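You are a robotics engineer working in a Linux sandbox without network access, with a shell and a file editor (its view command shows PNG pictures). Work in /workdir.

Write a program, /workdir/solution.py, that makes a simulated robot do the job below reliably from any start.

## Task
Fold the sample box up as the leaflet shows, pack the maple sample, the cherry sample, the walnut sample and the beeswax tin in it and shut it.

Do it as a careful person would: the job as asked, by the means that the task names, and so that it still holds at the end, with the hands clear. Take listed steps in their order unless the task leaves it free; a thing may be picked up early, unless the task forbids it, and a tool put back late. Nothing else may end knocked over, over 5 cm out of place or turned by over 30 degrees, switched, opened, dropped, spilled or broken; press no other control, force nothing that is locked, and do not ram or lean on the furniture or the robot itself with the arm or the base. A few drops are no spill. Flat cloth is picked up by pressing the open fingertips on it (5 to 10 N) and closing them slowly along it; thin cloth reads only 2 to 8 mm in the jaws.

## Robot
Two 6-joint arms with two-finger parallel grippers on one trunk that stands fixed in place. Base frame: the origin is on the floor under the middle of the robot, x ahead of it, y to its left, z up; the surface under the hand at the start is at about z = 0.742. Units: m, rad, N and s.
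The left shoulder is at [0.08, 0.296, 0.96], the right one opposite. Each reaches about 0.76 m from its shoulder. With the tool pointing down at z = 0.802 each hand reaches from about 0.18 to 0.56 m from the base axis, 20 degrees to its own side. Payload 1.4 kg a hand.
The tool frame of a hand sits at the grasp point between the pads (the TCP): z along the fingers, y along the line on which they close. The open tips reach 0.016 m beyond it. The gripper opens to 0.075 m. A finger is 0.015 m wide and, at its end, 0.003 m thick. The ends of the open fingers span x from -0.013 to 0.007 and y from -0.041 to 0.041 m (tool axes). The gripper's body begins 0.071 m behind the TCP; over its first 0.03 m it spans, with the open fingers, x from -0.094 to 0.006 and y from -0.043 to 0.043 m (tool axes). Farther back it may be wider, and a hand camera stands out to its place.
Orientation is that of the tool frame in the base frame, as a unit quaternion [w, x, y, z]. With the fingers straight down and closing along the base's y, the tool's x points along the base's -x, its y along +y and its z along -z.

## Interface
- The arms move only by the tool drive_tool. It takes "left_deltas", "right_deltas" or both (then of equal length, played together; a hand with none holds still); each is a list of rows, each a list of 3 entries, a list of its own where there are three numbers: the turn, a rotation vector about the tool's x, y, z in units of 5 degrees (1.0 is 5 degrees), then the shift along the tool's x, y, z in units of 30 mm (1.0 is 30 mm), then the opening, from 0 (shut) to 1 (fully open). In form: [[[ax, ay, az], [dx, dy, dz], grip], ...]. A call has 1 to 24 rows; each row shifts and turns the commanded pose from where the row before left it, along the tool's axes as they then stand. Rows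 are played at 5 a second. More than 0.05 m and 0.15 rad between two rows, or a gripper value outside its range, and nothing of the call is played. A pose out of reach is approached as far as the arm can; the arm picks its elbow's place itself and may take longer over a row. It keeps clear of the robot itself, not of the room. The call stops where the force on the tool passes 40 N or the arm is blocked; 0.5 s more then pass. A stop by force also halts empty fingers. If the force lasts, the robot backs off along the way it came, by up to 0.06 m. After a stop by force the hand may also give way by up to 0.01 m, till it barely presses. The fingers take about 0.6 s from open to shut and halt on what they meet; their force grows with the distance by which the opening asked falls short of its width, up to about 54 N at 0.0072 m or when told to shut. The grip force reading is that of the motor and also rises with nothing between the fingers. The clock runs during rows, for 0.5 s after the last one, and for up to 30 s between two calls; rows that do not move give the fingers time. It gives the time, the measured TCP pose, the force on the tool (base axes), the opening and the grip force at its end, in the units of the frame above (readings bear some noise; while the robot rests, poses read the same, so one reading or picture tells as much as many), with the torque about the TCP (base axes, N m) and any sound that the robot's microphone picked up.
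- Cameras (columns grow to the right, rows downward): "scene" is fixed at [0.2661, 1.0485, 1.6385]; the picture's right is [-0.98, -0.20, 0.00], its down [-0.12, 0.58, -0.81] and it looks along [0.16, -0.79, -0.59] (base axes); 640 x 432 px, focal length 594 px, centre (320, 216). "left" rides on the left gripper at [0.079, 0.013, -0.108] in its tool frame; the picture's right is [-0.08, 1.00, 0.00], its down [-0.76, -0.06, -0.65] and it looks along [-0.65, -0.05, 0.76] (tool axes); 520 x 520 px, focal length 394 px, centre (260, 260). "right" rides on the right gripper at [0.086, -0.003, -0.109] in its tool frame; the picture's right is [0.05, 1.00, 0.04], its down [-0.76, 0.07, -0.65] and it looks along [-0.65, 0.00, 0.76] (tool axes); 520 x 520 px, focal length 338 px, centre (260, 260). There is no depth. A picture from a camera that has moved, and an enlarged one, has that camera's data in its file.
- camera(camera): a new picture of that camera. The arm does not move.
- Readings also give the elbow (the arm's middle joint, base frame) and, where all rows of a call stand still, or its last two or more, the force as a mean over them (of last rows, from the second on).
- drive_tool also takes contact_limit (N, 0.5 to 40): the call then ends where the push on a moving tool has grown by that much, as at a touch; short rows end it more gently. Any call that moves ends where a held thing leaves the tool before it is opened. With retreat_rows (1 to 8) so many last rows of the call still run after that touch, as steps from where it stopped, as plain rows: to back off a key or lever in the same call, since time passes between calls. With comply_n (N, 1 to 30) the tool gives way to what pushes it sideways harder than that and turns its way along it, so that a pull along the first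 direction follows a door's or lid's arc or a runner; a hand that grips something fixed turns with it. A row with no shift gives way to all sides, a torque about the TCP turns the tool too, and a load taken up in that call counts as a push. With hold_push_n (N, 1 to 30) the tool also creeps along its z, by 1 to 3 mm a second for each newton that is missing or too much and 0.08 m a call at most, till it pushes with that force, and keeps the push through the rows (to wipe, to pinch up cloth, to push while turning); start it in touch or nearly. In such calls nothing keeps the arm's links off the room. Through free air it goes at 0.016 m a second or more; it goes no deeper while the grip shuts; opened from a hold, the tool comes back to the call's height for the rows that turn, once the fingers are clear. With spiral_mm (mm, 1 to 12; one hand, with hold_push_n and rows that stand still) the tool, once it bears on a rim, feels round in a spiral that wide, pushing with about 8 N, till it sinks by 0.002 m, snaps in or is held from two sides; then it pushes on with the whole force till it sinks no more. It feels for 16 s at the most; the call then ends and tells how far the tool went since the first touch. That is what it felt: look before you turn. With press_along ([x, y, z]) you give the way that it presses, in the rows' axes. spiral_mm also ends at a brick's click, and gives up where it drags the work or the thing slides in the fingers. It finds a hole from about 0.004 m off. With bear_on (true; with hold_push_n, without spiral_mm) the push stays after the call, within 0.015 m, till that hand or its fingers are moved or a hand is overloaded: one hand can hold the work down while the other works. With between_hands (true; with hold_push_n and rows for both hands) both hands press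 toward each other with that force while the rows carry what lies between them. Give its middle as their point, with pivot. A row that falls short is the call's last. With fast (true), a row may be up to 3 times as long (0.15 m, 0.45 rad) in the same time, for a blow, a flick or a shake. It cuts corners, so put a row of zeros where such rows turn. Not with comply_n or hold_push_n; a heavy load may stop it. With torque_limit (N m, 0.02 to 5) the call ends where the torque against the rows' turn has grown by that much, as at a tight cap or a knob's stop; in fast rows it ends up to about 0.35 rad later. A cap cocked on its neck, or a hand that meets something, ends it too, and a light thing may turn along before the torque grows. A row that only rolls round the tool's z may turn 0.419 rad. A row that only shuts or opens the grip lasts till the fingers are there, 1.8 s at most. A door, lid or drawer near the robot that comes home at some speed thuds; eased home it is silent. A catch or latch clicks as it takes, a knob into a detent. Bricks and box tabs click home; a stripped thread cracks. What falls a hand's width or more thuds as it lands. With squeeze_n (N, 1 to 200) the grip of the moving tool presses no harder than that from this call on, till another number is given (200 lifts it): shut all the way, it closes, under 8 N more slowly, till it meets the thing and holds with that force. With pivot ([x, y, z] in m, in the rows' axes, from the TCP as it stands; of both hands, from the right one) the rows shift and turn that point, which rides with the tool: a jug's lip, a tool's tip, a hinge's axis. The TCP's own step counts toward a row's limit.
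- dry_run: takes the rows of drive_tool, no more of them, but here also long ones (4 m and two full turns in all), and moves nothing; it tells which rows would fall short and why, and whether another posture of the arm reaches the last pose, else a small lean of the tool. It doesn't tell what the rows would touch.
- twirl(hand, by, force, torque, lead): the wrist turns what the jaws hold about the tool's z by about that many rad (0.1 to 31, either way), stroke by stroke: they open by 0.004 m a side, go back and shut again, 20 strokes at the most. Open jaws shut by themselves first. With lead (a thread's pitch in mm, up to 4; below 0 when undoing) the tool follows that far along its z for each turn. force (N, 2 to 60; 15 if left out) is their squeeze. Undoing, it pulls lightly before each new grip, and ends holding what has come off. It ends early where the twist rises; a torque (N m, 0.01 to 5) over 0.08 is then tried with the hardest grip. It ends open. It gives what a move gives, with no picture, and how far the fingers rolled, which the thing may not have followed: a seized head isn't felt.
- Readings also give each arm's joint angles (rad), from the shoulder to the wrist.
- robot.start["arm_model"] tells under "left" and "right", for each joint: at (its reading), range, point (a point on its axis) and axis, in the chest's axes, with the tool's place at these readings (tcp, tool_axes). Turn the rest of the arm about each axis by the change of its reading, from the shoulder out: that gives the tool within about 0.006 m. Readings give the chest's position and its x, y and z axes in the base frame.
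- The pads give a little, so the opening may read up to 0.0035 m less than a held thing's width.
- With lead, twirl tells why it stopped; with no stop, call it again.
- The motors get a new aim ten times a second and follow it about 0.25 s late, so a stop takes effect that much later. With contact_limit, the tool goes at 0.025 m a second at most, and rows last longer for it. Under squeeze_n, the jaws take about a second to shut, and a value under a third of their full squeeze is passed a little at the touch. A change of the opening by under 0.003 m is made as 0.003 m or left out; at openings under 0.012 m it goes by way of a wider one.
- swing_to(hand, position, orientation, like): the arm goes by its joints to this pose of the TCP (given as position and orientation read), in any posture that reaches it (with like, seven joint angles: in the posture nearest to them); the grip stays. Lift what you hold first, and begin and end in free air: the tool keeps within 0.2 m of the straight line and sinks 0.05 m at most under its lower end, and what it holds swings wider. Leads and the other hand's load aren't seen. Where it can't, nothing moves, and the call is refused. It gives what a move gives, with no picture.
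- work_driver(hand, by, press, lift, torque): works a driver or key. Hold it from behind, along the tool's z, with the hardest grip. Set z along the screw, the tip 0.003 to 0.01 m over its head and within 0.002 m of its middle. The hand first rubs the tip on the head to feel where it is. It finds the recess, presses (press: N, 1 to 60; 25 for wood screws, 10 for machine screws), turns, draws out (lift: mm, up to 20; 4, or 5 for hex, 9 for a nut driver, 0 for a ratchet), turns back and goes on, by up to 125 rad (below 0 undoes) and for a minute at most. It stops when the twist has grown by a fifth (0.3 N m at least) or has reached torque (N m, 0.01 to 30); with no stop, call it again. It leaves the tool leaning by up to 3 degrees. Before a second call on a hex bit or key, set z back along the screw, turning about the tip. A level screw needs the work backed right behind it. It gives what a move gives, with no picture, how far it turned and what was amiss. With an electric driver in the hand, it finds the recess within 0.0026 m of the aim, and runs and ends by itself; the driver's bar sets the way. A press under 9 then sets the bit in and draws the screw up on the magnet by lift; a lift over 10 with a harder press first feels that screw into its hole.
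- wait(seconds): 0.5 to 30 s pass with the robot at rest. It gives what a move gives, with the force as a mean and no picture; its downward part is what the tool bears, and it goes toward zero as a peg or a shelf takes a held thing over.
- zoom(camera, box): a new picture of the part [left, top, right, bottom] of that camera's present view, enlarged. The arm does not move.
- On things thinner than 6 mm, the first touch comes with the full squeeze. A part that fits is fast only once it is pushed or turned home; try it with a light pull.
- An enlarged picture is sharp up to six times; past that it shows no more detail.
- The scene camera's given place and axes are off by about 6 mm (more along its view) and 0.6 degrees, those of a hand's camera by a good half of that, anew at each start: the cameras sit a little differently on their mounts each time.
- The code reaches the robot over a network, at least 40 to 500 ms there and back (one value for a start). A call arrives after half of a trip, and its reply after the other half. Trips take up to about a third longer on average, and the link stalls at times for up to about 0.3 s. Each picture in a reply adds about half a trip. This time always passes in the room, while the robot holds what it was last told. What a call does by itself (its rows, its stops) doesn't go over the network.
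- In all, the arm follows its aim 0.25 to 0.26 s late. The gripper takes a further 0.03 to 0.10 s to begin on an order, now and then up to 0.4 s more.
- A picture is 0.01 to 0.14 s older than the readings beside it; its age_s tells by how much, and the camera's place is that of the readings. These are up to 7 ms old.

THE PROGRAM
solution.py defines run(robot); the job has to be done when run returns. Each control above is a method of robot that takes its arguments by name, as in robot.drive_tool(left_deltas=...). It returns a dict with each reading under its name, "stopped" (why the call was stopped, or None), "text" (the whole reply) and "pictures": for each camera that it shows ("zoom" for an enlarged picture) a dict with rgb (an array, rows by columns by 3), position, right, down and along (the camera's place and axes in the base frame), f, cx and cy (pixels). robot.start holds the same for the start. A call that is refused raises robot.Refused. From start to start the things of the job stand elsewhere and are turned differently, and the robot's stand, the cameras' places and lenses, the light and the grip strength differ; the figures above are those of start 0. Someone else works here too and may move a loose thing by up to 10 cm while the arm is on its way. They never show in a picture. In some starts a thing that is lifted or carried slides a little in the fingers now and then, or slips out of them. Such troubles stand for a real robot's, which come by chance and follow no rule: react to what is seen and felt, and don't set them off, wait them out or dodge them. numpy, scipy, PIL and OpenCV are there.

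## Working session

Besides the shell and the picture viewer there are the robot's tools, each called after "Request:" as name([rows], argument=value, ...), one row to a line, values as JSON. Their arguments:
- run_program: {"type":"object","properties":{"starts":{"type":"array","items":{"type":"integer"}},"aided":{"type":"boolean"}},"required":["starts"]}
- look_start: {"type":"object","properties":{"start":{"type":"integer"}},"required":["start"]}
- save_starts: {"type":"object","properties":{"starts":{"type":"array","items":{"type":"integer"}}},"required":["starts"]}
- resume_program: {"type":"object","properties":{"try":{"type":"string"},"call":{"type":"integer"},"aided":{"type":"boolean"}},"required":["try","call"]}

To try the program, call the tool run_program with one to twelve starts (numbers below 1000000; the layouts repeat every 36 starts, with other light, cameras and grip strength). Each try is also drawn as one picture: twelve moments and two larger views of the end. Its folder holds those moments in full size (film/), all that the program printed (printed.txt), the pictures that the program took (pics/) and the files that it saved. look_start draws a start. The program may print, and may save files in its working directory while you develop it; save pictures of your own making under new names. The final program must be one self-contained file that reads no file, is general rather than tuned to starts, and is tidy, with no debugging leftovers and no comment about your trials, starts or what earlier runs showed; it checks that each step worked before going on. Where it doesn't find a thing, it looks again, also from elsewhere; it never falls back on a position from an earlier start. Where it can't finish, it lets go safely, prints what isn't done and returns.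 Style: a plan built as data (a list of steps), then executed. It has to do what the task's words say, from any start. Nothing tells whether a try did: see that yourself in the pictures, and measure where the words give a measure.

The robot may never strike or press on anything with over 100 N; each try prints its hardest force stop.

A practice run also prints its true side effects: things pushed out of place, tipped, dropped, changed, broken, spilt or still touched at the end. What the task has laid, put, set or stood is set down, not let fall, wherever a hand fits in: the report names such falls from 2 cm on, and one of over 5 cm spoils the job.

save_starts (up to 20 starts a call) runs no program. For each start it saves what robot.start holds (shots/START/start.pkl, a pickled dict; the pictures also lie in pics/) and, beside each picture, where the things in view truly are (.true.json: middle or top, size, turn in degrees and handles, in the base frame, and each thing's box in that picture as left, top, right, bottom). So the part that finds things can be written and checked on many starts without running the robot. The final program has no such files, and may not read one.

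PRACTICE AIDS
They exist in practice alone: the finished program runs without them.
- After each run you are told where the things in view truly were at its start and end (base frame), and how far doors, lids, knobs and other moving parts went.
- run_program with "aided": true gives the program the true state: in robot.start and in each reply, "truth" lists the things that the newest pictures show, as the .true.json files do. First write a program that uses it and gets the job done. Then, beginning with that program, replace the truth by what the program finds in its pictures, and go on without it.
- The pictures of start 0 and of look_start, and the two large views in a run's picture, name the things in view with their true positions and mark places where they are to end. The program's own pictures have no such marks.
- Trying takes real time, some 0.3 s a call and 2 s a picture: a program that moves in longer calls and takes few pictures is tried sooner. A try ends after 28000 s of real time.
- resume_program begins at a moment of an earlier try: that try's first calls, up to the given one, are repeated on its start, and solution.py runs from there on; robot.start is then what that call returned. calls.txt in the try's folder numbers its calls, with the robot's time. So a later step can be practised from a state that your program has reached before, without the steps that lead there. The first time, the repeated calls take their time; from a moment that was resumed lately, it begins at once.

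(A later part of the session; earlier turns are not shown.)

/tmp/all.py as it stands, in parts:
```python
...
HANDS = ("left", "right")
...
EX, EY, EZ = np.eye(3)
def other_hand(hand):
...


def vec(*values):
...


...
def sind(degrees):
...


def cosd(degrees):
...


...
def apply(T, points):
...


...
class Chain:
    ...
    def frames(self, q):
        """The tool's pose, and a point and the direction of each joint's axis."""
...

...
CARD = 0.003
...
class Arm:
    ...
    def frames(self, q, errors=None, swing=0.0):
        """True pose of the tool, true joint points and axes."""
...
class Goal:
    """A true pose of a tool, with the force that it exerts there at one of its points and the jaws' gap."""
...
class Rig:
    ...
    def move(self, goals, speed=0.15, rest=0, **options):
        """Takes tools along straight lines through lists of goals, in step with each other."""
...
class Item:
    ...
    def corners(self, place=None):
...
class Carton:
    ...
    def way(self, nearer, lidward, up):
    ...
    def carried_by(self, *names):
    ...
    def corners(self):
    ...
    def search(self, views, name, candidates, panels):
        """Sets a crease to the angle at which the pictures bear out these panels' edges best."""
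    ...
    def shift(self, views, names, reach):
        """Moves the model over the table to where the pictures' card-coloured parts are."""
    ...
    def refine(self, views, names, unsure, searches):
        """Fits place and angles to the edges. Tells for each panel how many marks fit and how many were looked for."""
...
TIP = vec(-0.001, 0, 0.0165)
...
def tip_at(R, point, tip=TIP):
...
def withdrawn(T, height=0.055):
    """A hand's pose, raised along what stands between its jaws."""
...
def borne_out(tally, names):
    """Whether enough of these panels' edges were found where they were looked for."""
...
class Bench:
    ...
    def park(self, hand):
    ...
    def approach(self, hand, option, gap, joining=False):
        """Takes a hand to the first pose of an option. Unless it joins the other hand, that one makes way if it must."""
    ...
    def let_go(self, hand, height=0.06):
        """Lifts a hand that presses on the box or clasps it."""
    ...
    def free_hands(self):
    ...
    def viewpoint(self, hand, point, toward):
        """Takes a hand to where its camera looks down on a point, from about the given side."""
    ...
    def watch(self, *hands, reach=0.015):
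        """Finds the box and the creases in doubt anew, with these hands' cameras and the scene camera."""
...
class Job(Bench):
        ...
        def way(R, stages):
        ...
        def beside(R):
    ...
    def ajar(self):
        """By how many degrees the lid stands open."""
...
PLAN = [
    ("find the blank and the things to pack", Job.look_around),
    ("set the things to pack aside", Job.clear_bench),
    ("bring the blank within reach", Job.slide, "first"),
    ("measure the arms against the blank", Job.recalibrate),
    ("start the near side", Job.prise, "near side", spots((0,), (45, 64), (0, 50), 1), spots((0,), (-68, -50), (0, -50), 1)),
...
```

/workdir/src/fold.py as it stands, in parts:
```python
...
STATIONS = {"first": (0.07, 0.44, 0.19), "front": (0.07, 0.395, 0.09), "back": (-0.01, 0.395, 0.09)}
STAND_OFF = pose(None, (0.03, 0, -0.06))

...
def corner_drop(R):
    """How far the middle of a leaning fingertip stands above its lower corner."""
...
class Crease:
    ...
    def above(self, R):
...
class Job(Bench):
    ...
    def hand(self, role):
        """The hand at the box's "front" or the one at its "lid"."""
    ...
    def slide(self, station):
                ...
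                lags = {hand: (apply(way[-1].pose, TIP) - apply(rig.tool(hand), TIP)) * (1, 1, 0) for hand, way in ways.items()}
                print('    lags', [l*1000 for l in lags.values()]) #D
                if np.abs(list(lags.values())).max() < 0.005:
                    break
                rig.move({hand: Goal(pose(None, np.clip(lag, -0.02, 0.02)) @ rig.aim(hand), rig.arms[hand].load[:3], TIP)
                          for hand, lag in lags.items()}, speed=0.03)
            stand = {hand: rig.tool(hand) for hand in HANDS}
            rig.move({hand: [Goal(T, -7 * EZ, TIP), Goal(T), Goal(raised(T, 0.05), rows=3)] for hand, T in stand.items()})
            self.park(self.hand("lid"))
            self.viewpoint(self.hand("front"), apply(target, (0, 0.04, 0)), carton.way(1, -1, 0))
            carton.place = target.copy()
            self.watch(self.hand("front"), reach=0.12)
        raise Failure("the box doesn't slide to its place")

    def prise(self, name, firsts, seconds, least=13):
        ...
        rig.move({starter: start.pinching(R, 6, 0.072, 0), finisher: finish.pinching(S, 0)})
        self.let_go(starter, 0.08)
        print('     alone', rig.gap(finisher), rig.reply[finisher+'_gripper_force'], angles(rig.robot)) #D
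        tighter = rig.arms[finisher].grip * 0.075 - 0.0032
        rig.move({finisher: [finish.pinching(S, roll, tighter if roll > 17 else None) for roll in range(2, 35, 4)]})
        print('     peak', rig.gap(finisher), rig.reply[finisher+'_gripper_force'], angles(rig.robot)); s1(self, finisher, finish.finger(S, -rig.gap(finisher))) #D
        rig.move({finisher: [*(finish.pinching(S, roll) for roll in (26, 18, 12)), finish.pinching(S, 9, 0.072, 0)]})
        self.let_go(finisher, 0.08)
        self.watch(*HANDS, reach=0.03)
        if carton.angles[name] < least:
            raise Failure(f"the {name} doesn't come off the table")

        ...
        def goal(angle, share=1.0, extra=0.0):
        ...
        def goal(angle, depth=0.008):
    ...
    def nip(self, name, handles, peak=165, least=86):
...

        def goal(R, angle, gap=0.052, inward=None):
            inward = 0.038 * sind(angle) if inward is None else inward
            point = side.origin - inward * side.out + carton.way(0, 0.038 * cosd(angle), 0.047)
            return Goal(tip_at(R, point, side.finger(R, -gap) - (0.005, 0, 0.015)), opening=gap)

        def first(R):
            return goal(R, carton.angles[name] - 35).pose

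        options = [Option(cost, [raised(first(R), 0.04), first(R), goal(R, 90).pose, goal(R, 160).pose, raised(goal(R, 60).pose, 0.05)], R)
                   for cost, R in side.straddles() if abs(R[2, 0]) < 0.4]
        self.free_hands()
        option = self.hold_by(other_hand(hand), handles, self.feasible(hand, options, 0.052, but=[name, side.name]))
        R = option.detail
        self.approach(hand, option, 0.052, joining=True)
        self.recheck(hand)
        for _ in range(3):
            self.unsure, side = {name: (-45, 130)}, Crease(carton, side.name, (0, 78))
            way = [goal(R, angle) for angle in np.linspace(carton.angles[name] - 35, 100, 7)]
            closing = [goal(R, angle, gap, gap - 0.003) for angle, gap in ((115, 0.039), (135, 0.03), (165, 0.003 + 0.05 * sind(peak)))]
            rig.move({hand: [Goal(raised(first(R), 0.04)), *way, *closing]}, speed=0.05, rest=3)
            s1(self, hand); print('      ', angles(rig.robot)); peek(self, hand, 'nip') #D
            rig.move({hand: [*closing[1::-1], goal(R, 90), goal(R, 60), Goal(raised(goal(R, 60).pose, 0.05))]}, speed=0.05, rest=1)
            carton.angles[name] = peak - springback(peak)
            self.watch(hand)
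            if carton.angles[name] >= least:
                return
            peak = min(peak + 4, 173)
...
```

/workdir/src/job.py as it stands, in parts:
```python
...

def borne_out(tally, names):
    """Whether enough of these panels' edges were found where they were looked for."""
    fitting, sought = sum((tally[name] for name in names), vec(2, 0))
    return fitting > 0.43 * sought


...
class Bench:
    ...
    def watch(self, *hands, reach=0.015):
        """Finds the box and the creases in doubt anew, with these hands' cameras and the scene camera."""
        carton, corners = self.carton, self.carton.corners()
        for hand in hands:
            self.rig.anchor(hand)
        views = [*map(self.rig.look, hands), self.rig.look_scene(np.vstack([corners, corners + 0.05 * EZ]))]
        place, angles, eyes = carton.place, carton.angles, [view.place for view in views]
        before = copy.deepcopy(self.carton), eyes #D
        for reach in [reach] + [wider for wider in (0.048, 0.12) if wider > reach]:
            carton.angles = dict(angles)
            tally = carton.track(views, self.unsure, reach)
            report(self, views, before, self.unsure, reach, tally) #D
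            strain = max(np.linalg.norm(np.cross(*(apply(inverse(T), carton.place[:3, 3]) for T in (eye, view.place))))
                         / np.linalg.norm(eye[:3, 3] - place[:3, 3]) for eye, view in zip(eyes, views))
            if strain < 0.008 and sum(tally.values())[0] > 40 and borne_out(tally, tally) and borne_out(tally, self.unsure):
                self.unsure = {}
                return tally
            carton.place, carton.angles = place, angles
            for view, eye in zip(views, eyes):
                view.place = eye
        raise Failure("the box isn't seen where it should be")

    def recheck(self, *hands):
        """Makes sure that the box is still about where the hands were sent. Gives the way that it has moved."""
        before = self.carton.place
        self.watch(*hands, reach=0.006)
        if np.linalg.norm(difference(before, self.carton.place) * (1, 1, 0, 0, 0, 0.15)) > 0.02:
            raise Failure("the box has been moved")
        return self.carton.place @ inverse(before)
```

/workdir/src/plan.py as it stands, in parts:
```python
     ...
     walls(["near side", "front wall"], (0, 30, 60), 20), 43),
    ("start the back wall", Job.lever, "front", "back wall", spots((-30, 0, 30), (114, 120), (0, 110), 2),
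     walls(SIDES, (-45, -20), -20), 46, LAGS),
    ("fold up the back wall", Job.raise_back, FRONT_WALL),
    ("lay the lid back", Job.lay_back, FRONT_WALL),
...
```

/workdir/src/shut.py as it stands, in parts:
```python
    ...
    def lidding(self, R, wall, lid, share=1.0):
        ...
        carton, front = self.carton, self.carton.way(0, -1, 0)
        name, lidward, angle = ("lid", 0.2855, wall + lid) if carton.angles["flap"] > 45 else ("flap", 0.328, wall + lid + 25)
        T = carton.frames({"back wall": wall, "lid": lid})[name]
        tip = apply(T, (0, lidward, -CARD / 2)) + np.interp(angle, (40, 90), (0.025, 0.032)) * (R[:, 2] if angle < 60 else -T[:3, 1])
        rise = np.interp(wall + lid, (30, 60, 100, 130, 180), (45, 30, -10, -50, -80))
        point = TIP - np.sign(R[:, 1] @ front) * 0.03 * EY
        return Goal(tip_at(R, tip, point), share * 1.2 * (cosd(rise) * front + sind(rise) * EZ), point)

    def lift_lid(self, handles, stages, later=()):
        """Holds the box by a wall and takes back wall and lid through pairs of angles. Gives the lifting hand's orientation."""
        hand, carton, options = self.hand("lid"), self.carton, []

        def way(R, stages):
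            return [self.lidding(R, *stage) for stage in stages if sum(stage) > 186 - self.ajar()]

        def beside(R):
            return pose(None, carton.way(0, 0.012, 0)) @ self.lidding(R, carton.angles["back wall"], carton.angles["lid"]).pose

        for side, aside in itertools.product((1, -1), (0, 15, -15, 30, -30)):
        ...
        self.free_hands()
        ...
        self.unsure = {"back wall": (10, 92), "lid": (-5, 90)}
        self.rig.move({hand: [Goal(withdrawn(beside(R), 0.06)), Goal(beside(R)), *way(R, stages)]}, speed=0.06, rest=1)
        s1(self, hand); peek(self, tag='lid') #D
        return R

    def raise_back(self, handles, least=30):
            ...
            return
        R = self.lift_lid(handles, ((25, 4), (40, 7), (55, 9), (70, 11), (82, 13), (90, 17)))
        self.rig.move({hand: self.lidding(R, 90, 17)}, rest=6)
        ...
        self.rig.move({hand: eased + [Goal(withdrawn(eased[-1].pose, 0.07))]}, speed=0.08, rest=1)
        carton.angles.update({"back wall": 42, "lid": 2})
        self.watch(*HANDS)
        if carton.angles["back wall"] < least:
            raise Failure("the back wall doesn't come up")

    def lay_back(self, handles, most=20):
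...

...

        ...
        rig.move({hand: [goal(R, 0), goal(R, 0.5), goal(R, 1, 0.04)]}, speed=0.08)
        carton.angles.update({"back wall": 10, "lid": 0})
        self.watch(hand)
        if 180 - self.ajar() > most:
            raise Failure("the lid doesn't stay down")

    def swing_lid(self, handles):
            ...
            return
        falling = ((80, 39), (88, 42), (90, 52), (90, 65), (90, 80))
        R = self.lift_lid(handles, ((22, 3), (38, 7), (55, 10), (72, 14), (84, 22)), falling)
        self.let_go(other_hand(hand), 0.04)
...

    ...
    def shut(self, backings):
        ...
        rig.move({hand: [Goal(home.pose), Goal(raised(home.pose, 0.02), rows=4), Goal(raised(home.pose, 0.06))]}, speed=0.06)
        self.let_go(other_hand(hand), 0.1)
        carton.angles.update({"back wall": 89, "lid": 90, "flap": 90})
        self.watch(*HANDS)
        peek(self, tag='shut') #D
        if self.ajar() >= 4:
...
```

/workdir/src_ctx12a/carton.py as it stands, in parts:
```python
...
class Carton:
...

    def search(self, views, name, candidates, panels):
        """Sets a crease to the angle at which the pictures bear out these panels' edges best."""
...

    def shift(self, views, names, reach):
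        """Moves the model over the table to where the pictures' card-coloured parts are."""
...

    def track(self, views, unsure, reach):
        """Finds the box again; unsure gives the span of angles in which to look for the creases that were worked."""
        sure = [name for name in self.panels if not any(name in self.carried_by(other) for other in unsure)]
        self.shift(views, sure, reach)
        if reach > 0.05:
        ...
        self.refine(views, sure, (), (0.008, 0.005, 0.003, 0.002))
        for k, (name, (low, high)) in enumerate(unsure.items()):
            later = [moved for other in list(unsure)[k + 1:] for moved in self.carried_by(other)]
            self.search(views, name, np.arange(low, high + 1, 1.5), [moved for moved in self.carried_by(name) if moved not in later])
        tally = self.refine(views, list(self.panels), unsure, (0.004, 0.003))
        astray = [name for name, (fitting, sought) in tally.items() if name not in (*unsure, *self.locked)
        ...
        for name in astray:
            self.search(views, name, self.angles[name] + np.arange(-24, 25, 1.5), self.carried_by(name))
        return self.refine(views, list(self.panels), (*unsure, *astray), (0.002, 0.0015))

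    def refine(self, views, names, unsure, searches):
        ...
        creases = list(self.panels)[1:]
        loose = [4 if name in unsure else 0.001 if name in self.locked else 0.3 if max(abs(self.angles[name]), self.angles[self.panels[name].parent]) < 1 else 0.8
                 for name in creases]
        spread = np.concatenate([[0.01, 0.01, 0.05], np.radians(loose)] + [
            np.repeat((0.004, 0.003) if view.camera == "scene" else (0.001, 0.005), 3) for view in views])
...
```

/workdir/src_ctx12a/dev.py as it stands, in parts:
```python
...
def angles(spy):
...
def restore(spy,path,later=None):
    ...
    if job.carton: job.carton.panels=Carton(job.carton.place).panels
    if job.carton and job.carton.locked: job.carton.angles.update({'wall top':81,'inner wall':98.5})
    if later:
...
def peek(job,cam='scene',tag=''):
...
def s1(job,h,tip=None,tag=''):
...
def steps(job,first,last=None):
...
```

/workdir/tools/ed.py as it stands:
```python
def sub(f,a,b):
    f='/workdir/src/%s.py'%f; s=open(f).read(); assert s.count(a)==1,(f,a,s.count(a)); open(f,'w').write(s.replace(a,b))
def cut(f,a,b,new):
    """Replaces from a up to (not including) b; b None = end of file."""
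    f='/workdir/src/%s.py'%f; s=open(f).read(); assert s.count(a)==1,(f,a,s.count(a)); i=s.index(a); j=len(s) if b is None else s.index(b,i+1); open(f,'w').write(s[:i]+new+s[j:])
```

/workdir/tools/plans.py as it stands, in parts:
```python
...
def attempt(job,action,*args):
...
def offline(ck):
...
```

```bash
cd /workdir && python3 - <<'E'
exec(open('tools/ed.py').read())
cut('plan','''    ("start the back wall", Job.lever''','''    ("fold up the back wall"''','')
cut('shut','''        name, lidward, angle = (''','''    def lift_lid''','''        name, lidward, angle = ("lid", 0.2855, wall + lid) if carton.angles["flap"] > 45 else ("flap", 0.328, wall + lid + 25)
        T = carton.frames({"back wall": wall, "lid": lid, "flap": carton.angles["flap"] + 14 * share})[name]
        edge = apply(T, (0, lidward, -CARD / 2))
        depth = min(np.interp(angle, (40, 90), (0.025, 0.032)), 1.1 * (edge - corner_drop(R))[2] - 1.1 * self.table)
        rise = np.interp(wall + lid, (60, 100, 130, 180), (30, -10, -50, -80))
        force = share * np.interp(wall + lid, (20, 60), (2, 1.2)) * (cosd(rise) * front + sind(rise) * EZ)
        point = TIP - np.sign(R[:, 1] @ front) * 0.03 * EY
        return Goal(tip_at(R, edge + depth * (R[:, 2] if angle < 60 else -T[:3, 1]), point), force, point)

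''')
sub('shut','''if sum(stage) > 186 - self.ajar()]''','''if sum(stage) > 178 - self.ajar()]''')
sub('shut','''carton.angles["back wall"], carton.angles["lid"]).pose''','''carton.angles["back wall"], carton.angles["lid"], 0).pose''')
sub('shut','''((25, 4), (40, 7), (55, 9), (70, 11), (82, 13), (90, 17))''','''((0, 0), (1, 1), (5, 3), (14, 7), (26, 7), (40, 7), (55, 9), (70, 11), (82, 13), (90, 17))''')
sub('shut','''        self.rig.move({hand: [Goal(withdrawn(beside(R), 0.06)), Goal(beside(R)), *way(R, stages)]}, speed=0.06, rest=1)
''','''        self.rig.move({hand: [Goal(withdrawn(beside(R), 0.06)), Goal(beside(R))]}, speed=0.06)
        for g in way(R, stages): self.rig.move({hand: g}, speed=0.06); s1(self, hand); peek(self, tag='lid') #D
        stages = stages[-1:] #D
        self.rig.move({hand: way(R, stages)}, speed=0.06, rest=1)
''')
sub('shut','''        s1(self, hand); peek(self, tag='lid') #D
        return R''','''        return R''')
sub('fold','''        def goal(R, angle, gap=0.052, inward=None):
            inward = 0.038 * sind(angle) if inward is None else inward
''','''        def goal(R, angle, nipped=None):
            inward = nipped or 0.038 * sind(angle)
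            gap = max(0, inward + (0.003 if nipped else 0.014))
''')
sub('fold','''goal(R, 90).pose, goal(R, 160).pose,''','''goal(R, 90).pose, goal(R, 165).pose,''')
sub('fold','''self.approach(hand, option, 0.052, joining=True)''','''self.approach(hand, option, goal(R, carton.angles[name] - 35).opening, joining=True)''')
sub('fold','''[goal(R, angle, gap, gap - 0.003) for angle, gap in ((115, 0.039), (135, 0.03), (165, 0.003 + 0.05 * sind(peak)))]''','''[goal(R, *stage) for stage in ((115, 0.036), (135, 0.027), (165, 0.05 * sind(peak)))]''')
E
cat > exp/d2.py <<'E'


def main(spy):
  job=restore(spy,'108/s16'); steps(job,20,22)
E
./mk d2; python3 - <<'E'
_name='x'; exec(open('tools/plans.py').read())
for x in (.395,.434,.45):
  for k,ck in ((15,'100/s14'),(20,'108/s16')):
    job=offline(ck); job.carton.place[0,3]=x; print(x,PLAN[k][0]); print(' %.0f s'%attempt(job,*PLAN[k][1:]))
print(job.carton.angles)
E
```

```text
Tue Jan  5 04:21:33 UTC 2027
0.395 turn in the far back ear
   work cost 3 room 1.00 at (-129 90 33) lean 10 z (0 -17) q (16 50 67 56 79 104) q3>67  
   hold cost 2 room 1.00 at (97 -20 28) lean 1 z (-1 -0) q (53 33 92 54 89 -38) q3>92 apart 69 total 5 
 0 s
0.395 fold up the back wall
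   work cost 8 room 1.00 at (-6 286 16) lean 33 z (-26 -48) q (-24 19 121 31 56 -17) q3>93  
   hold cost 9 room 1.00 at (-0 -78 28) lean 10 z (17 1) q (27 54 58 77 84 23) q3>58 apart 38 total 16 
 1 s
0.434 turn in the far back ear
   work cost 26 room 1.00 at (-129 88 35) lean 20 z (-0 -34) q (12 60 53 59 69 101) q3>53  
   hold cost 2 room 1.00 at (97 -20 28) lean 1 z (-1 -0) q (49 38 83 57 89 -42) q3>83 apart 71 total 28 
 0 s
0.434 fold up the back wall
   work cost 8 room 1.00 at (-6 286 16) lean 33 z (-26 -48) q (-22 25 112 32 56 -14) q3>83  
   hold cost 4 room 1.00 at (-0 -78 28) lean 0 z (-0 1) q (27 52 59 68 88 23) q3>59 apart 26 total 22 
 1 s
0.45 turn in the far back ear
   work cost 41 room 1.00 at (-129 88 35) lean 20 z (-0 -34) q (12 66 41 65 69 100) q3>41  
   hold cost 2 room 1.00 at (97 -20 28) lean 1 z (-1 -0) q (47 41 79 59 89 -44) q3>79 apart 66 total 43 
 0 s
0.45 fold up the back wall
   work cost 8 room 1.00 at (-6 286 16) lean 33 z (-26 -48) q (-21 28 107 33 56 -13) q3>78  
   hold cost 15 room 1.00 at (-0 -78 28) lean 0 z (-0 1) q (26 57 51 72 88 22) q3>51 apart 26 total 33 
 1 s
{'base': 0.0, 'front wall': np.float64(89.50002674167406), 'wall top': np.float64(80.9999997331415), 'inner wall': np.float64(98.50000004431382), 'back wall': np.float64(1.8737138579430643), 'lid': np.float64(-2.8342586334266917), 'flap': np.float64(16.87577795410607), 'near side': np.float64(86.7808606779294), 'near front ear': np.float64(89.50000230756561), 'near back ear': np.float64(88.10175028137408), 'near wing': np.float64(21.401867736585466), 'far side': np.float64(87.88965864545305), 'far front ear': np.float64(89.50000269902104), 'far back ear': np.float64(91.68162431113545), 'far wing': np.float64(15.717059629901362)}
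```

```bash
cd /workdir && python3 - <<'E'
exec(open('tools/ed.py').read())
cut('carton','''        loose = [4 if name in unsure''','''        spread = np.concatenate''','''        loose = [4 if name in unsure else 0.001 if name in self.locked or abs(self.angles[name]) < 0.01 else 0.8 for name in creases]
''')
sub('dev',"""job.carton.angles.update({'wall top':81,'inner wall':98.5})""","""job.carton.angles.update({'wall top':81,'inner wall':98.5,'near side':89.5,'far side':89.5}); job.carton.locked|={'near side','far side'}""")
E
cat > exp/d2.py <<'E'


def main(spy):
  job=restore(spy,'108/s16'); job.carton.angles.update({'back wall':0,'lid':0}); steps(job,20,22)
E
./mk d2
```

```text
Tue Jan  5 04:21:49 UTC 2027
```

Request:
resume_program(try="108_start39", call=503, aided=true)

```text
start 39: the program ran to its end; ended at 1334 s after 39 calls; force stops 0; side effects: none; picture: runs/109_start39/film.png
truly, at the start (base frame, m): sample box middle [0.487, -0.193, 0.746], turned 19.0 degrees; maple sample middle [0.481, 0.333, 0.754], turned 123.0 degrees; sample box inside top [0.486, -0.191, 0.748], turned 19.0 degrees; cherry sample middle [0.578, 0.221, 0.754], turned -177.0 degrees; walnut sample middle [0.741, 0.145, 0.754], turned -32.0 degrees; beeswax tin middle [0.567, -0.548, 0.755], turned 15.0 degrees; sample box left side middle [0.371, -0.233, 0.746], turned to 0.0 degrees (shut 90.0, open 0.0); sample box left front ear middle [0.406, -0.335, 0.746], turned to -0.0 degrees (shut 90.0, open 0.0); sample box left back ear middle [0.336, -0.132, 0.746], turned to 0.0 degrees (shut 90.0, open 0.0); sample box front wall middle [0.522, -0.295, 0.746], turned to -0.0 degrees (shut 90.0, open 0.0); sample box back wall middle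 [0.452, -0.092, 0.746], turned to -0.0 degrees (shut 90.0, open 0.0); sample box wall top middle [0.531, -0.322, 0.746], turned to -0.0 degrees (shut 90.0, open 0.0); sample box left lid wing middle [0.312, -0.029, 0.746], turned to 0.0 degrees (shut 90.0, open 0.0); sample box inner wall middle [0.54, -0.349, 0.746], turned to -0.0 degrees (shut 90.0, open 0.0); sample box lid middle [0.418, 0.005, 0.746], turned to 0.0 degrees (shut 90.0, open 0.0); sample box right side middle [0.602, -0.153, 0.746], turned to 0.0 degrees (shut 90.0, open 0.0)
truly, at the end (base frame, m): sample box middle [0.407, -0.01, 0.746], turned 5.0 degrees; maple sample middle [0.336, 0.431, 0.754], turned -180.0 degrees; sample box inside top [0.407, -0.009, 0.748], turned 5.0 degrees; cherry sample middle [0.346, 0.501, 0.754], turned 180.0 degrees; walnut sample middle [0.474, 0.433, 0.754], turned 1.0 degrees; beeswax tin middle [0.322, -0.375, 0.755], turned 16.0 degrees; sample box wall top middle [0.414, -0.089, 0.798], turned to 81.0 degrees (shut 90.0, open 0.0); sample box lid flap middle [0.386, 0.23, 0.903], turned to 20.9 degrees (shut 90.0, open 0.0); sample box inner wall middle [0.414, -0.085, 0.773], turned to 98.1 degrees (shut 90.0, open 0.0); sample box front wall middle [0.414, -0.092, 0.772], turned to 89.5 degrees (shut 90.0, open 0.0); sample box right front ear middle [0.48, -0.083, 0.771], turned to 89.6 degrees (shut 90.0, open 0.0); sample box left side middle [0.312, -0.019, 0.772], turned to 91.5 degrees (shut 90.0, open 0.0); sample box right side middle [0.503, -0.002, 0.772], turned to 91.4 degrees (shut 90.0, open 0.0); sample box lid middle [0.392, 0.166, 0.831], turned to 4.9 degrees (shut 90.0, open 0.0); sample box right back ear middle [0.468, 0.073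, 0.771], turned to 90.6 degrees (shut 90.0, open 0.0); sample box left lid wing middle [0.282, 0.154, 0.839], turned to 21.1 degrees (shut 90.0, open 0.0)
truly, parts that move: sample box left side turns from 90 (shut) to 0 (open) degrees: 0 at the start, 0 to 91.5 on the way, 91.5 at the end; sample box left front ear turns from 90 (shut) to 0 (open) degrees: -0 at the start, -0 to 89.6 on the way, 89.6 at the end; sample box left back ear turns from 90 (shut) to 0 (open) degrees: 0 at the start, 0 to 162.4 on the way, 90.1 at the end; sample box front wall turns from 90 (shut) to 0 (open) degrees: -0 at the start, -0 to 90.3 on the way, 89.5 at the end; sample box back wall turns from 90 (shut) to 0 (open) degrees: -0 at the start, -0 to 90.5 on the way, 38.8 at the end; sample box wall top turns from 90 (shut) to 0 (open) degrees: -0 at the start, -0 to 81.4 on the way, 81 at the end; sample box left lid wing turns from 90 (shut) to 0 (open) degrees: 0 at the start, 0 to 21.1 on the way, 21.1 at the end; sample box inner wall turns from 90 (shut) to 0 (open) degrees: -0 at the start, -0 to 99.3 on the way, 98.1 at the end
re("the hands have no room to work together")
sol.Failure: the hands have no room to work together
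```

```bash
cd /workdir && ./o2 200 200
```

```text
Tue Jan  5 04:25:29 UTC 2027
/workdir/runs/109_start39
STEP 20 fold up the back wall
   work cost 8 room 1.00 at (-6 286 16) lean 33 z (-26 -48) q (-23 21 119 31 56 -16) q3>91  
   hold cost 0 room 1.00 at (-0 -78 28) lean 0 z (-0 1) q (28 45 72 62 88 24) q3>72 apart 26 total 18 
  [507] watch  fit 389/440 moved [-4. -1.] 0.2 err [-6. -2.  3.] tilt 0
  [512] watch fbe=88(90.6)[33/70] fit 339/428 moved [-4. -0.] 0.1 err [-10.  -0.   3.] tilt 0
     l aim [ -5.8 285.5  16.3] is [ -7.1 287.   18.3] F [-3.4  5.  -1.7] push [-0.2 -2.5 -0.5] g59.8
  [515] lid: lbe=90.1 llw=21.1 lf=25.9 rlw=18.1 box [0.407, -0.01, 0.746] 5.0 tilt 0
     l aim [ -6.3 283.7  22.3] is [ -7.3 285.5  23. ] F [ 0.2  3.5 -1.4] push [ 0.2 -2.2  0.6] g59.8
  [517] lid: lbe=90.1 llw=21.1 lf=27.1 rlw=18.1 box [0.407, -0.01, 0.746] 5.0 tilt 0
     l aim [ -6.3 279.7  45.5] is [ -7.1 281.2  46.6] F [ 1.2  1.6 -3. ] push [-0.2 -2.3  0.7] g59.8
  [519] lid: lbe=90.1 llw=21.1 lid=4.3 lf=28 rlw=18.1 box [0.407, -0.01, 0.746] 5.0 tilt 0
     l aim [ -6.5 262.6  93.2] is [ -6.8 263.3  95.3] F [-0.6  2.8 -1.2] push [-0.1 -2.3  0.2] g59.8
  [521] lid: lbe=90.1 llw=21.1 lid=10.8 lf=31.2 rlw=18.1 box [0.407, -0.01, 0.746] 5.0 tilt 0
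     l aim [ -6.9 236.3 135.2] is [ -7.5 237.4 135.4] F [-3.2  3.1 -1.3] push [ 0.1 -1.7  1.1] g59.8
  [523] lid: lbe=90.1 llw=21.1 lid=15.8 lf=28 rlw=18.1 box [0.407, -0.01, 0.747] 5.0 tilt 0
     l aim [  0.1 203.1 172.1] is [ -6.5 202.7 174.8] F [-0.1  2.4 -1. ] push [ 0.8 -1.   0.8] g59.8
  [525] lid: lbe=90.1 llw=21.1 lid=17.1 lf=26.4 rlw=18.1 box [0.407, -0.01, 0.747] 5.0 tilt 0
     l aim [  0.1 152.4 205. ] is [ -4.5 150.3 209.5] F [ 3.9  3.1 -2. ] push [ 0.7 -0.8  0.4] g59.8
  [527] lid: lbe=90.1 llw=21.1 lid=17.7 lf=24.2 rlw=18.1 box [0.407, -0.01, 0.747] 5.0 tilt 1
     l aim [  0.1  94.3 224.3] is [ -1.4  91.8 226.1] F [ 6.3  3.7 -3. ] push [ 0.6 -0.2  0.8] g59.8
  [529] lid: lbe=90.1 llw=21.1 lid=17.6 lf=23.8 rlw=18.1 box [0.407, -0.01, 0.746] 5.0 tilt 0
     l aim [  0.1  44.3 227.3] is [ -1.7  41.5 230.8] F [ 5.1  4.6 -1.8] push [-0.1 -1.1 -0.3] g59.8
  [531] lid: bw=79.1 llw=21.1 lid=16.9 lf=23.4 rlw=18.1 box [0.407, -0.01, 0.746] 5.0 tilt 0
     l aim [  0.1   4.  220.4] is [ -1.8   0.5 224.3] F [ 3.6  3.3 -1.2] push [ 0.5 -0.4 -0.4] g59.5
  [533] lid: bw=90.5 llw=21.1 lid=16.7 lf=23.4 rlw=18.1 box [0.407, -0.01, 0.746] 5.0 tilt 0
  [536] lid: bw=90.5 llw=21.1 lid=16.7 lf=23.4 rlw=18.1 box [0.407, -0.01, 0.746] 5.0 tilt 0
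  [541] watch bw=91(38.8)[23/27] lid=48(4.9)[0/6] flap=17(20.9)[0/6] fwing=14(18.1)[4/51] fit 65/152 moved [ 5. -2.] 0.1 err [-5. -1.  3.] tilt 0
CHECKPOINT s20 call 541 clock 1327.7
   (95 s) bw=38.8 llw=21.1 lid=4.9 lf=20.9 rbe=90.6 box [0.407, -0.01, 0.746] 5.0 tilt 0
STEP 21 lay the lid back
Traceback (most recent call last):
  File "solution.py", line 2609, in run
  File "solution.py", line 2653, in main
  File "solution.py", line 2643, in steps
  File "solution.py", line 2406, in lay_back
  File "solution.py", line 1389, in hold_by
  File "solution.py", line 1337, in team
sol.Failure: the hands have no room to work together
```

```bash
cd /workdir && cat tools/watch.py tools/retrack.py; python3 tools/watch.py 109 541
```

```text
# python3 tools/watch.py RUN N[,N..] : overlay of the tracked model on the pictures of a watch
exec(open('/workdir/tools/lib.py').read())
def watches(r):
    L=load_log(r); out=[]
    for i,e in enumerate(L):
        if e['kind']=='watch':
            pics=[p for p in L[:i] if p['kind']=='pic'][-len(e['places']):]
            out.append((e,pics))
    return out
def views_of(e,pics,before=True):
    vs=[]
    for p,pl,h in zip(pics,e['before'][1] if before else e['places'],e['hidden']):
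        v=View(p['pic'],p['cam'],pl.copy()); v.hidden=np.unpackbits(h)[:v.hidden.size].reshape(v.hidden.shape); vs.append(v)
    return vs
if _name=='__main__' and len(sys.argv)>2 and sys.argv[0].endswith('watch.py'):
    ims=[]
    for e,pics in watches(sys.argv[1]):
        if str(e['n']) in sys.argv[2].split(','):
            ims+=[overlay(e['after'],v,620/v.size[0],str(e['n'])) for v in views_of(e,pics,False)]
    montage(ims,2)
# re-runs the tracker on logged watches: python3 tools/retrack.py RUN[:first-last] ...
exec(open('/workdir/tools/watch.py').read())
for r in sys.argv[1:]:
    r,_,span=r.partition(':'); lo,hi=map(int,span.split('-')) if span else (0,9999)
    out=[]
    for e,pics in watches(r):
        if not lo<=e['n']<=hi: continue
        old=e['before'][0]; c=Carton(old.place); c.angles=dict(old.angles); c.locked=getattr(old,'locked',set())
        if c.locked: c.angles.update({'wall top':81,'inner wall':98.5})
        vs=views_of(e,pics); tally=c.track(vs,e['unsure'],e['reach']); T=e['truth']; b=T.get('sample box')
        bad=['%s=%.0f(%.0f)'%(n,a,T[tname(c,n)]['now']) for n,a in c.angles.items() if 'now' in T.get(tname(c,n),{}) and abs(T[tname(c,n)]['now']-a)>4]
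        out.append('%d:%s %d%% %s'%(e['n'],((c.place[:2,3]-b['centre'][:2])*1000).round().astype(int) if b else '',100*np.divide(*sum(tally.values())),' '.join(bad)))
    print(r,'| '.join(out))
```

View /tmp/m.png

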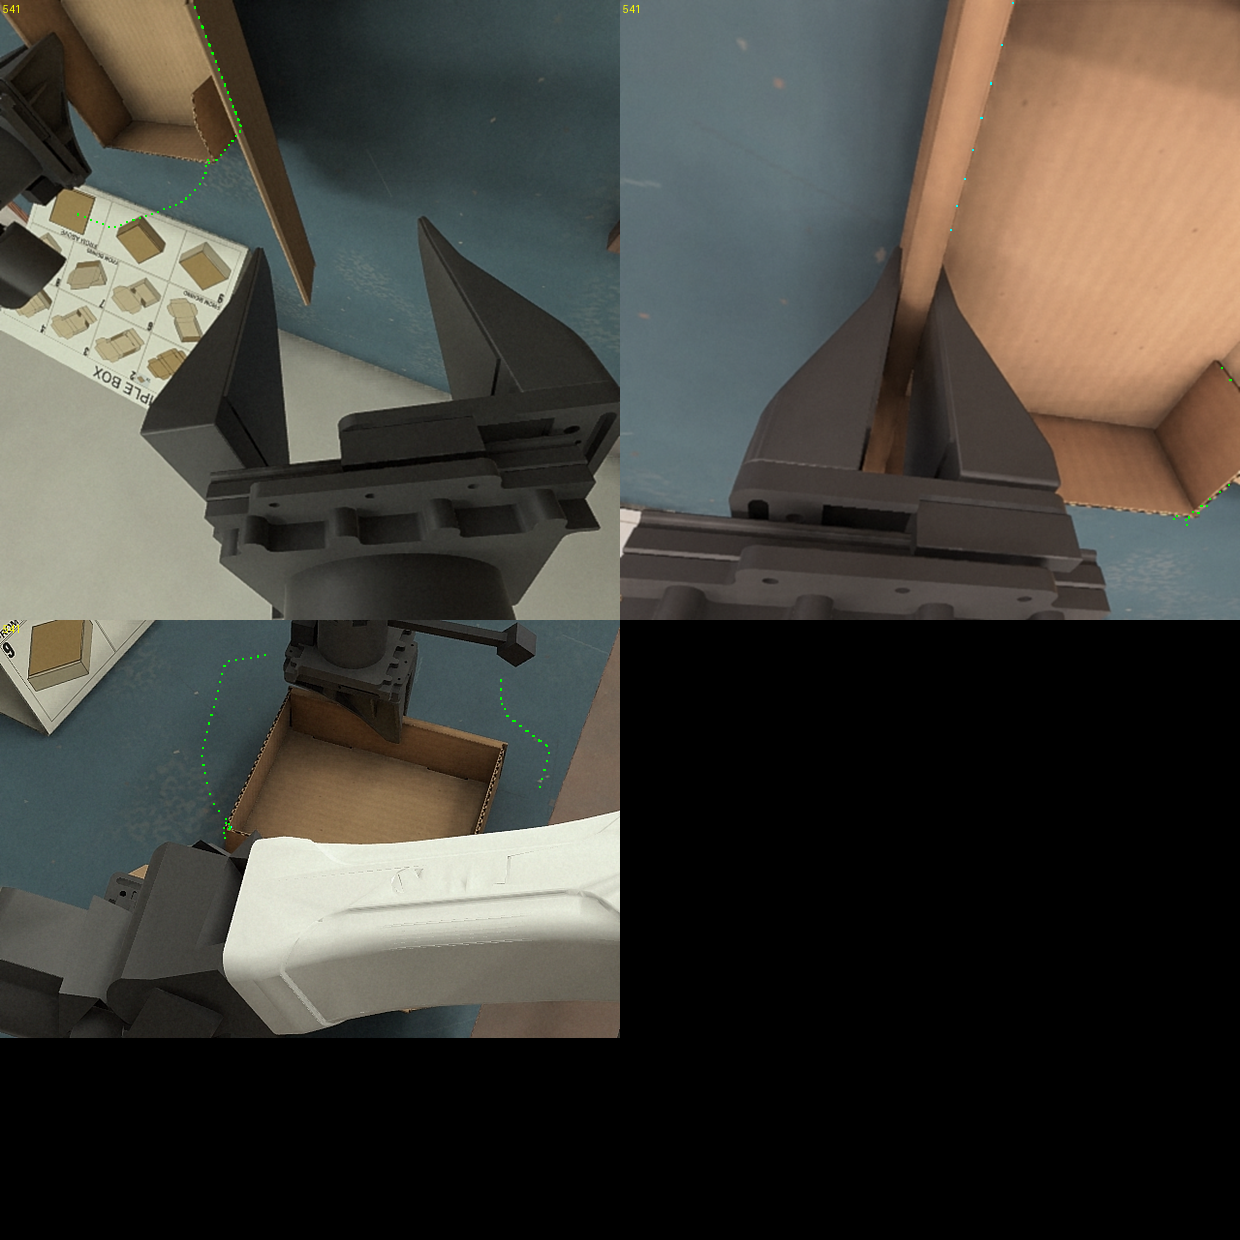

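```bash
cd /workdir && python3 - <<'E'
exec(open('tools/ed.py').read())
cut('carton','''    def search(self, views, name, candidates, panels):''','''    def shift(self''','''    def search(self, views, name, spans):
        """Sets a crease, and those in doubt beyond it, to the angles that the pictures bear out best. Gives the score."""
        beyond = [other for other in self.carried_by(name)[1:] if other in spans]
        following = [other for other in beyond if not any(other in self.carried_by(between)[1:] for between in beyond)]
        panels = [panel for panel in self.carried_by(name) if panel not in self.carried_by(*beyond)]
        candidates = np.arange(spans[name][0], spans[name][1] + 1, 1.0 if "lid" in panels else 1.5)
        scores, outcomes, guesses = -0.002 * np.abs(candidates - self.angles[name]), [], self.angles
        for k, angle in enumerate(candidates):
            for view in views:
                edges = self.edges(view, self.frames({name: angle}), panels)
                if len(edges[0]):
                    contrast = self.contrast(view, edges, np.arange(-2.0, 2.1)).max(axis=1)
                    scores[k] += np.sum(np.clip(contrast, 0, 0.11) - 0.065)
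        scores = np.convolve(np.pad(scores, 1, "edge"), [0.5, 1, 0.5], "valid")
        for _ in range(4 if following else 1):
            best = np.argmax(scores)
            self.angles = {**guesses, name: float(candidates[best])}
            outcomes.append((scores[best] + sum(self.search(views, other, spans) for other in following), self.angles))
            scores[np.abs(candidates - candidates[best]) < 7] = -np.inf
        score, self.angles = max(outcomes, key=lambda outcome: outcome[0])
        return score

''')
cut('carton','''        sure = [name for name in self.panels if not any''','''        self.shift(views, sure, reach)''','''        sure = [name for name in self.panels if name not in self.carried_by(*unsure)]
''')
cut('carton','''        for k, (name, (low, high)) in enumerate(unsure.items()):''','''        tally = self.refine(views, list(self.panels), unsure''','''        for name in unsure:
            if self.panels[name].parent in sure:
                self.search(views, name, unsure)
''')
sub('carton','''self.search(views, name, self.angles[name] + np.arange(-24, 25, 1.5), self.carried_by(name))''','''self.search(views, name, {name: (self.angles[name] - 24, self.angles[name] + 24)})''')
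sub('job','''def borne_out(tally, names):
    """Whether enough of these panels' edges were found where they were looked for."""
    fitting, sought = sum((tally[name] for name in names), vec(2, 0))
    return fitting > 0.43 * sought
''','''def borne_out(tally, names):
    """The share of these panels' edges that was found where it was looked for."""
    return np.divide(*sum((tally[name] for name in names), vec(3, 3)))
''')
sub('job','''            if strain < 0.008 and sum(tally.values())[0] > 40 and borne_out(tally, tally) and borne_out(tally, self.unsure):
''','''            if (strain < 0.008 and sum(tally.values())[0] > 40 and borne_out(tally, tally) > 0.52
                    and borne_out(tally, carton.carried_by(*self.unsure)) > 0.43):
''')
sub('job','''    def recheck(self, *hands):''','''    def inspect(self, hand, reach=0.03):
        """Takes both hands off the box and finds it anew from above."""
        self.free_hands()
        self.park(other_hand(hand))
        middle = self.carton.corners().mean(axis=0)
        self.viewpoint(hand, middle, self.rig.arms[hand].chain.points[0] - middle)
        self.watch(hand, reach=reach)

    def recheck(self, *hands):''')
sub('fold','''            self.park(self.hand("lid"))
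            self.viewpoint(self.hand("front"), apply(target, (0, 0.04, 0)), carton.way(1, -1, 0))
            carton.place = target.copy()
            self.watch(self.hand("front"), reach=0.12)
''','''            carton.place = target.copy()
            self.inspect(self.hand("front"), 0.12)
''')
sub('shut','''        carton.angles.update({"back wall": 42, "lid": 2})
        self.watch(*HANDS)
''','''        carton.angles.update({"back wall": 39, "lid": 5})
        self.inspect(other_hand(hand))
''')
sub('shut','''        carton.angles.update({"back wall": 10, "lid": 0})
        self.watch(hand)
''','''        carton.angles.update({"back wall": 10, "lid": 0})
        self.inspect(other_hand(hand))
''')
sub('shut','''        self.watch(*HANDS, reach=0.03)
''','''        self.inspect(other_hand(hand))
''')
sub('shut','''        self.let_go(other_hand(hand), 0.1)
        carton.angles.update({"back wall": 89, "lid": 90, "flap": 90})
        self.watch(*HANDS)
''','''        self.let_go(other_hand(hand), 0.1)
        carton.angles.update({"back wall": 89, "lid": 90, "flap": 90})
        self.inspect(hand)
''')
cut('shut','''        self.rig.move({hand: [Goal(withdrawn(beside(R), 0.06)), Goal(beside(R))]}''','''        return R
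''','''        self.rig.move({hand: [Goal(withdrawn(beside(R), 0.06)), Goal(beside(R)), *way(R, stages)]}, speed=0.06, rest=1)
        s1(self, hand); peek(self, tag='lid') #D
''')
sub('shut','''((0, 0), (1, 1), (5, 3), (14, 7), (26, 7), (40, 7), (55, 9), (70, 11), (82, 13), (90, 17))''','''(*RISING, (90, 17))''')
sub('shut','''((22, 3), (38, 7), (55, 10), (72, 14), (84, 22)), falling''','''(*RISING, (88, 18)), falling''')
sub('shut','''((80, 39), (88, 42), (90, 52), (90, 65), (90, 80))''','''((90, 28), (90, 40), (90, 52), (90, 65), (90, 80))''')
sub('fold','''STAND_OFF = ''','''# Angles of back wall and lid as both are lifted by their free edge.
RISING = ((0, 0), (1, 1), (4, 4), (11, 10), (19, 15), (32, 16), (48, 16), (64, 16), (79, 16))
STAND_OFF = ''')
E
cat > exp/d2.py <<'E'


def main(spy):
  job=restore(spy,'108/s16','109:538'); job.clasping={'right'}; job.carton.angles.update({'back wall':39,'lid':5}); job.unsure={"back wall": (10, 92), "lid": (-5, 90)}
  job.inspect('right'); steps(job,21)
E
./mk d2; tail -5 runs/109_start39/calls.txt; time python3 tools/retrack.py 098 101 102
```

```text
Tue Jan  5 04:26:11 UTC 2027
538 1327.7 s drive_tool
539 1328.0 s camera
540 1328.6 s camera
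541 1329.1 s zoom
542 1333.6 s drive_tool
098 245:[-6 -1] 86% | 259:[-7 -1] 93% | 265:[-6 -1] 88% | 276:[-6  1] 87% | 296:[-7 -1] 81% | 304:[-6 -1] 83% | 310:[-6 -1] 94% | 317:[-4  1] 90% | 323:[-6  0] 86% | 331:[-6 -1] 88% | 345:[-6 -1] 88% wall top=12(1) inner wall=0(12) near front ear=85(79)| 351:[-9 -2] 87% wall top=13(1) inner wall=-0(12)
101 462:[-4 -1] 86% | 476:[-6  0] 89% | 483:[-5  1] 93% | 498:[-5  2] 95% | 505:[-7  1] 88% 
102 504:[-4  1] 92% | 509:[-6 -1] 87% near wing=81(90)| 516:[-7 -3] 74% near wing=86(90)| 527:[-7 -1] 72% near wing=86(90)| 537:[-7 -2] 71% near wing=86(90)| 545:[-7 -2] 70% near wing=86(90)| 550:[-7 -2] 70% near wing=86(90)| 556:[-9 -1] 94% | 565:[-7  1] 78% | 574:[-4  0] 71% | 588:[-5  1] 73% 
real	0m14.857s
user	0m20.129s
sys	0m0.160s
```

Request:
resume_program(try="109_start39", call=538, aided=true)

```text
start 39: the program ran to its end; ended at 1833 s after 211 calls; force stops 0; side effects: none; picture: runs/110_start39/film.png
truly, at the start (base frame, m): sample box middle [0.487, -0.193, 0.746], turned 19.0 degrees; maple sample middle [0.481, 0.333, 0.754], turned 123.0 degrees; sample box inside top [0.486, -0.191, 0.748], turned 19.0 degrees; cherry sample middle [0.578, 0.221, 0.754], turned -177.0 degrees; walnut sample middle [0.741, 0.145, 0.754], turned -32.0 degrees; beeswax tin middle [0.567, -0.548, 0.755], turned 15.0 degrees; sample box left side middle [0.371, -0.233, 0.746], turned to 0.0 degrees (shut 90.0, open 0.0); sample box left front ear middle [0.406, -0.335, 0.746], turned to -0.0 degrees (shut 90.0, open 0.0); sample box left back ear middle [0.336, -0.132, 0.746], turned to 0.0 degrees (shut 90.0, open 0.0); sample box front wall middle [0.522, -0.295, 0.746], turned to -0.0 degrees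 (shut 90.0, open 0.0); sample box back wall middle [0.452, -0.092, 0.746], turned to -0.0 degrees (shut 90.0, open 0.0); sample box wall top middle [0.531, -0.322, 0.746], turned to -0.0 degrees (shut 90.0, open 0.0); sample box left lid wing middle [0.312, -0.029, 0.746], turned to 0.0 degrees (shut 90.0, open 0.0); sample box inner wall middle [0.54, -0.349, 0.746], turned to -0.0 degrees (shut 90.0, open 0.0); sample box lid middle [0.418, 0.005, 0.746], turned to 0.0 degrees (shut 90.0, open 0.0); sample box right side middle [0.602, -0.153, 0.746], turned to 0.0 degrees (shut 90.0, open 0.0)
truly, at the end (base frame, m): sample box middle [0.412, -0.053, 0.746], turned 5.0 degrees; maple sample middle [0.385, -0.097, 0.757], turned -177.0 degrees; sample box inside top [0.412, -0.052, 0.748], turned 5.0 degrees; cherry sample middle [0.379, -0.056, 0.757], turned -177.0 degrees; walnut sample middle [0.406, -0.001, 0.757], turned 4.0 degrees; beeswax tin middle [0.468, -0.063, 0.758], turned 111.0 degrees; sample box lid flap middle [0.404, 0.046, 0.941], turned to 83.9 degrees (shut 90.0, open 0.0); sample box left lid wing middle [0.313, 0.038, 0.865], turned to 93.3 degrees (shut 90.0, open 0.0); sample box wall top middle [0.418, -0.132, 0.798], turned to 80.8 degrees (shut 90.0, open 0.0); sample box lid middle [0.402, 0.064, 0.861], turned to 39.0 degrees (shut 90.0, open 0.0); sample box left side middle [0.316, -0.061, 0.772], turned to 91.4 degrees (shut 90.0, open 0.0); sample box inner wall middle [0.418, -0.128, 0.773], turned to 98.3 degrees (shut 90.0, open 0.0); sample box front wall middle [0.418, -0.135, 0.772], turned to 89.5 degrees (shut 90.0, open 0.0); sample box right lid wing middle [0.495, 0.052, 0.865], turned to 91.2 degrees (shut 90.0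, open 0.0); sample box left back ear middle [0.338, 0.019, 0.771], turned to 90.2 degrees (shut 90.0, open 0.0); sample box right front ear middle [0.484, -0.126, 0.771], turned to 89.6 degrees (shut 90.0, open 0.0)
truly, parts that move: sample box left side turns from 90 (shut) to 0 (open) degrees: 0 at the start, 0 to 91.5 on the way, 91.4 at the end; sample box left front ear turns from 90 (shut) to 0 (open) degrees: -0 at the start, -0 to 89.8 on the way, 89.6 at the end; sample box left back ear turns from 90 (shut) to 0 (open) degrees: 0 at the start, 0 to 90.2 on the way, 90.2 at the end; sample box front wall turns from 90 (shut) to 0 (open) degrees: -0 at the start, -0 to 90.3 on the way, 89.5 at the end; sample box back wall turns from 90 (shut) to 0 (open) degrees: -0 at the start, -0 to 90.5 on the way, 48.8 at the end; sample box wall top turns from 90 (shut) to 0 (open) degrees: -0 at the start, -0 to 81.4 on the way, 80.8 at the end; sample box left lid wing turns from 90 (shut) to 0 (open) degrees: 0 at the start, 0 to 172 on the way, 93.3 at the end; sample box inner wall turns from 90 (shut) to 0 (open) degrees: -0 at the start, -0 to 99.3 on the way, 98.3 at the end
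 swing_lid
    raise Failure("the lid springs open again")
sol.Failure: the lid springs open again
```

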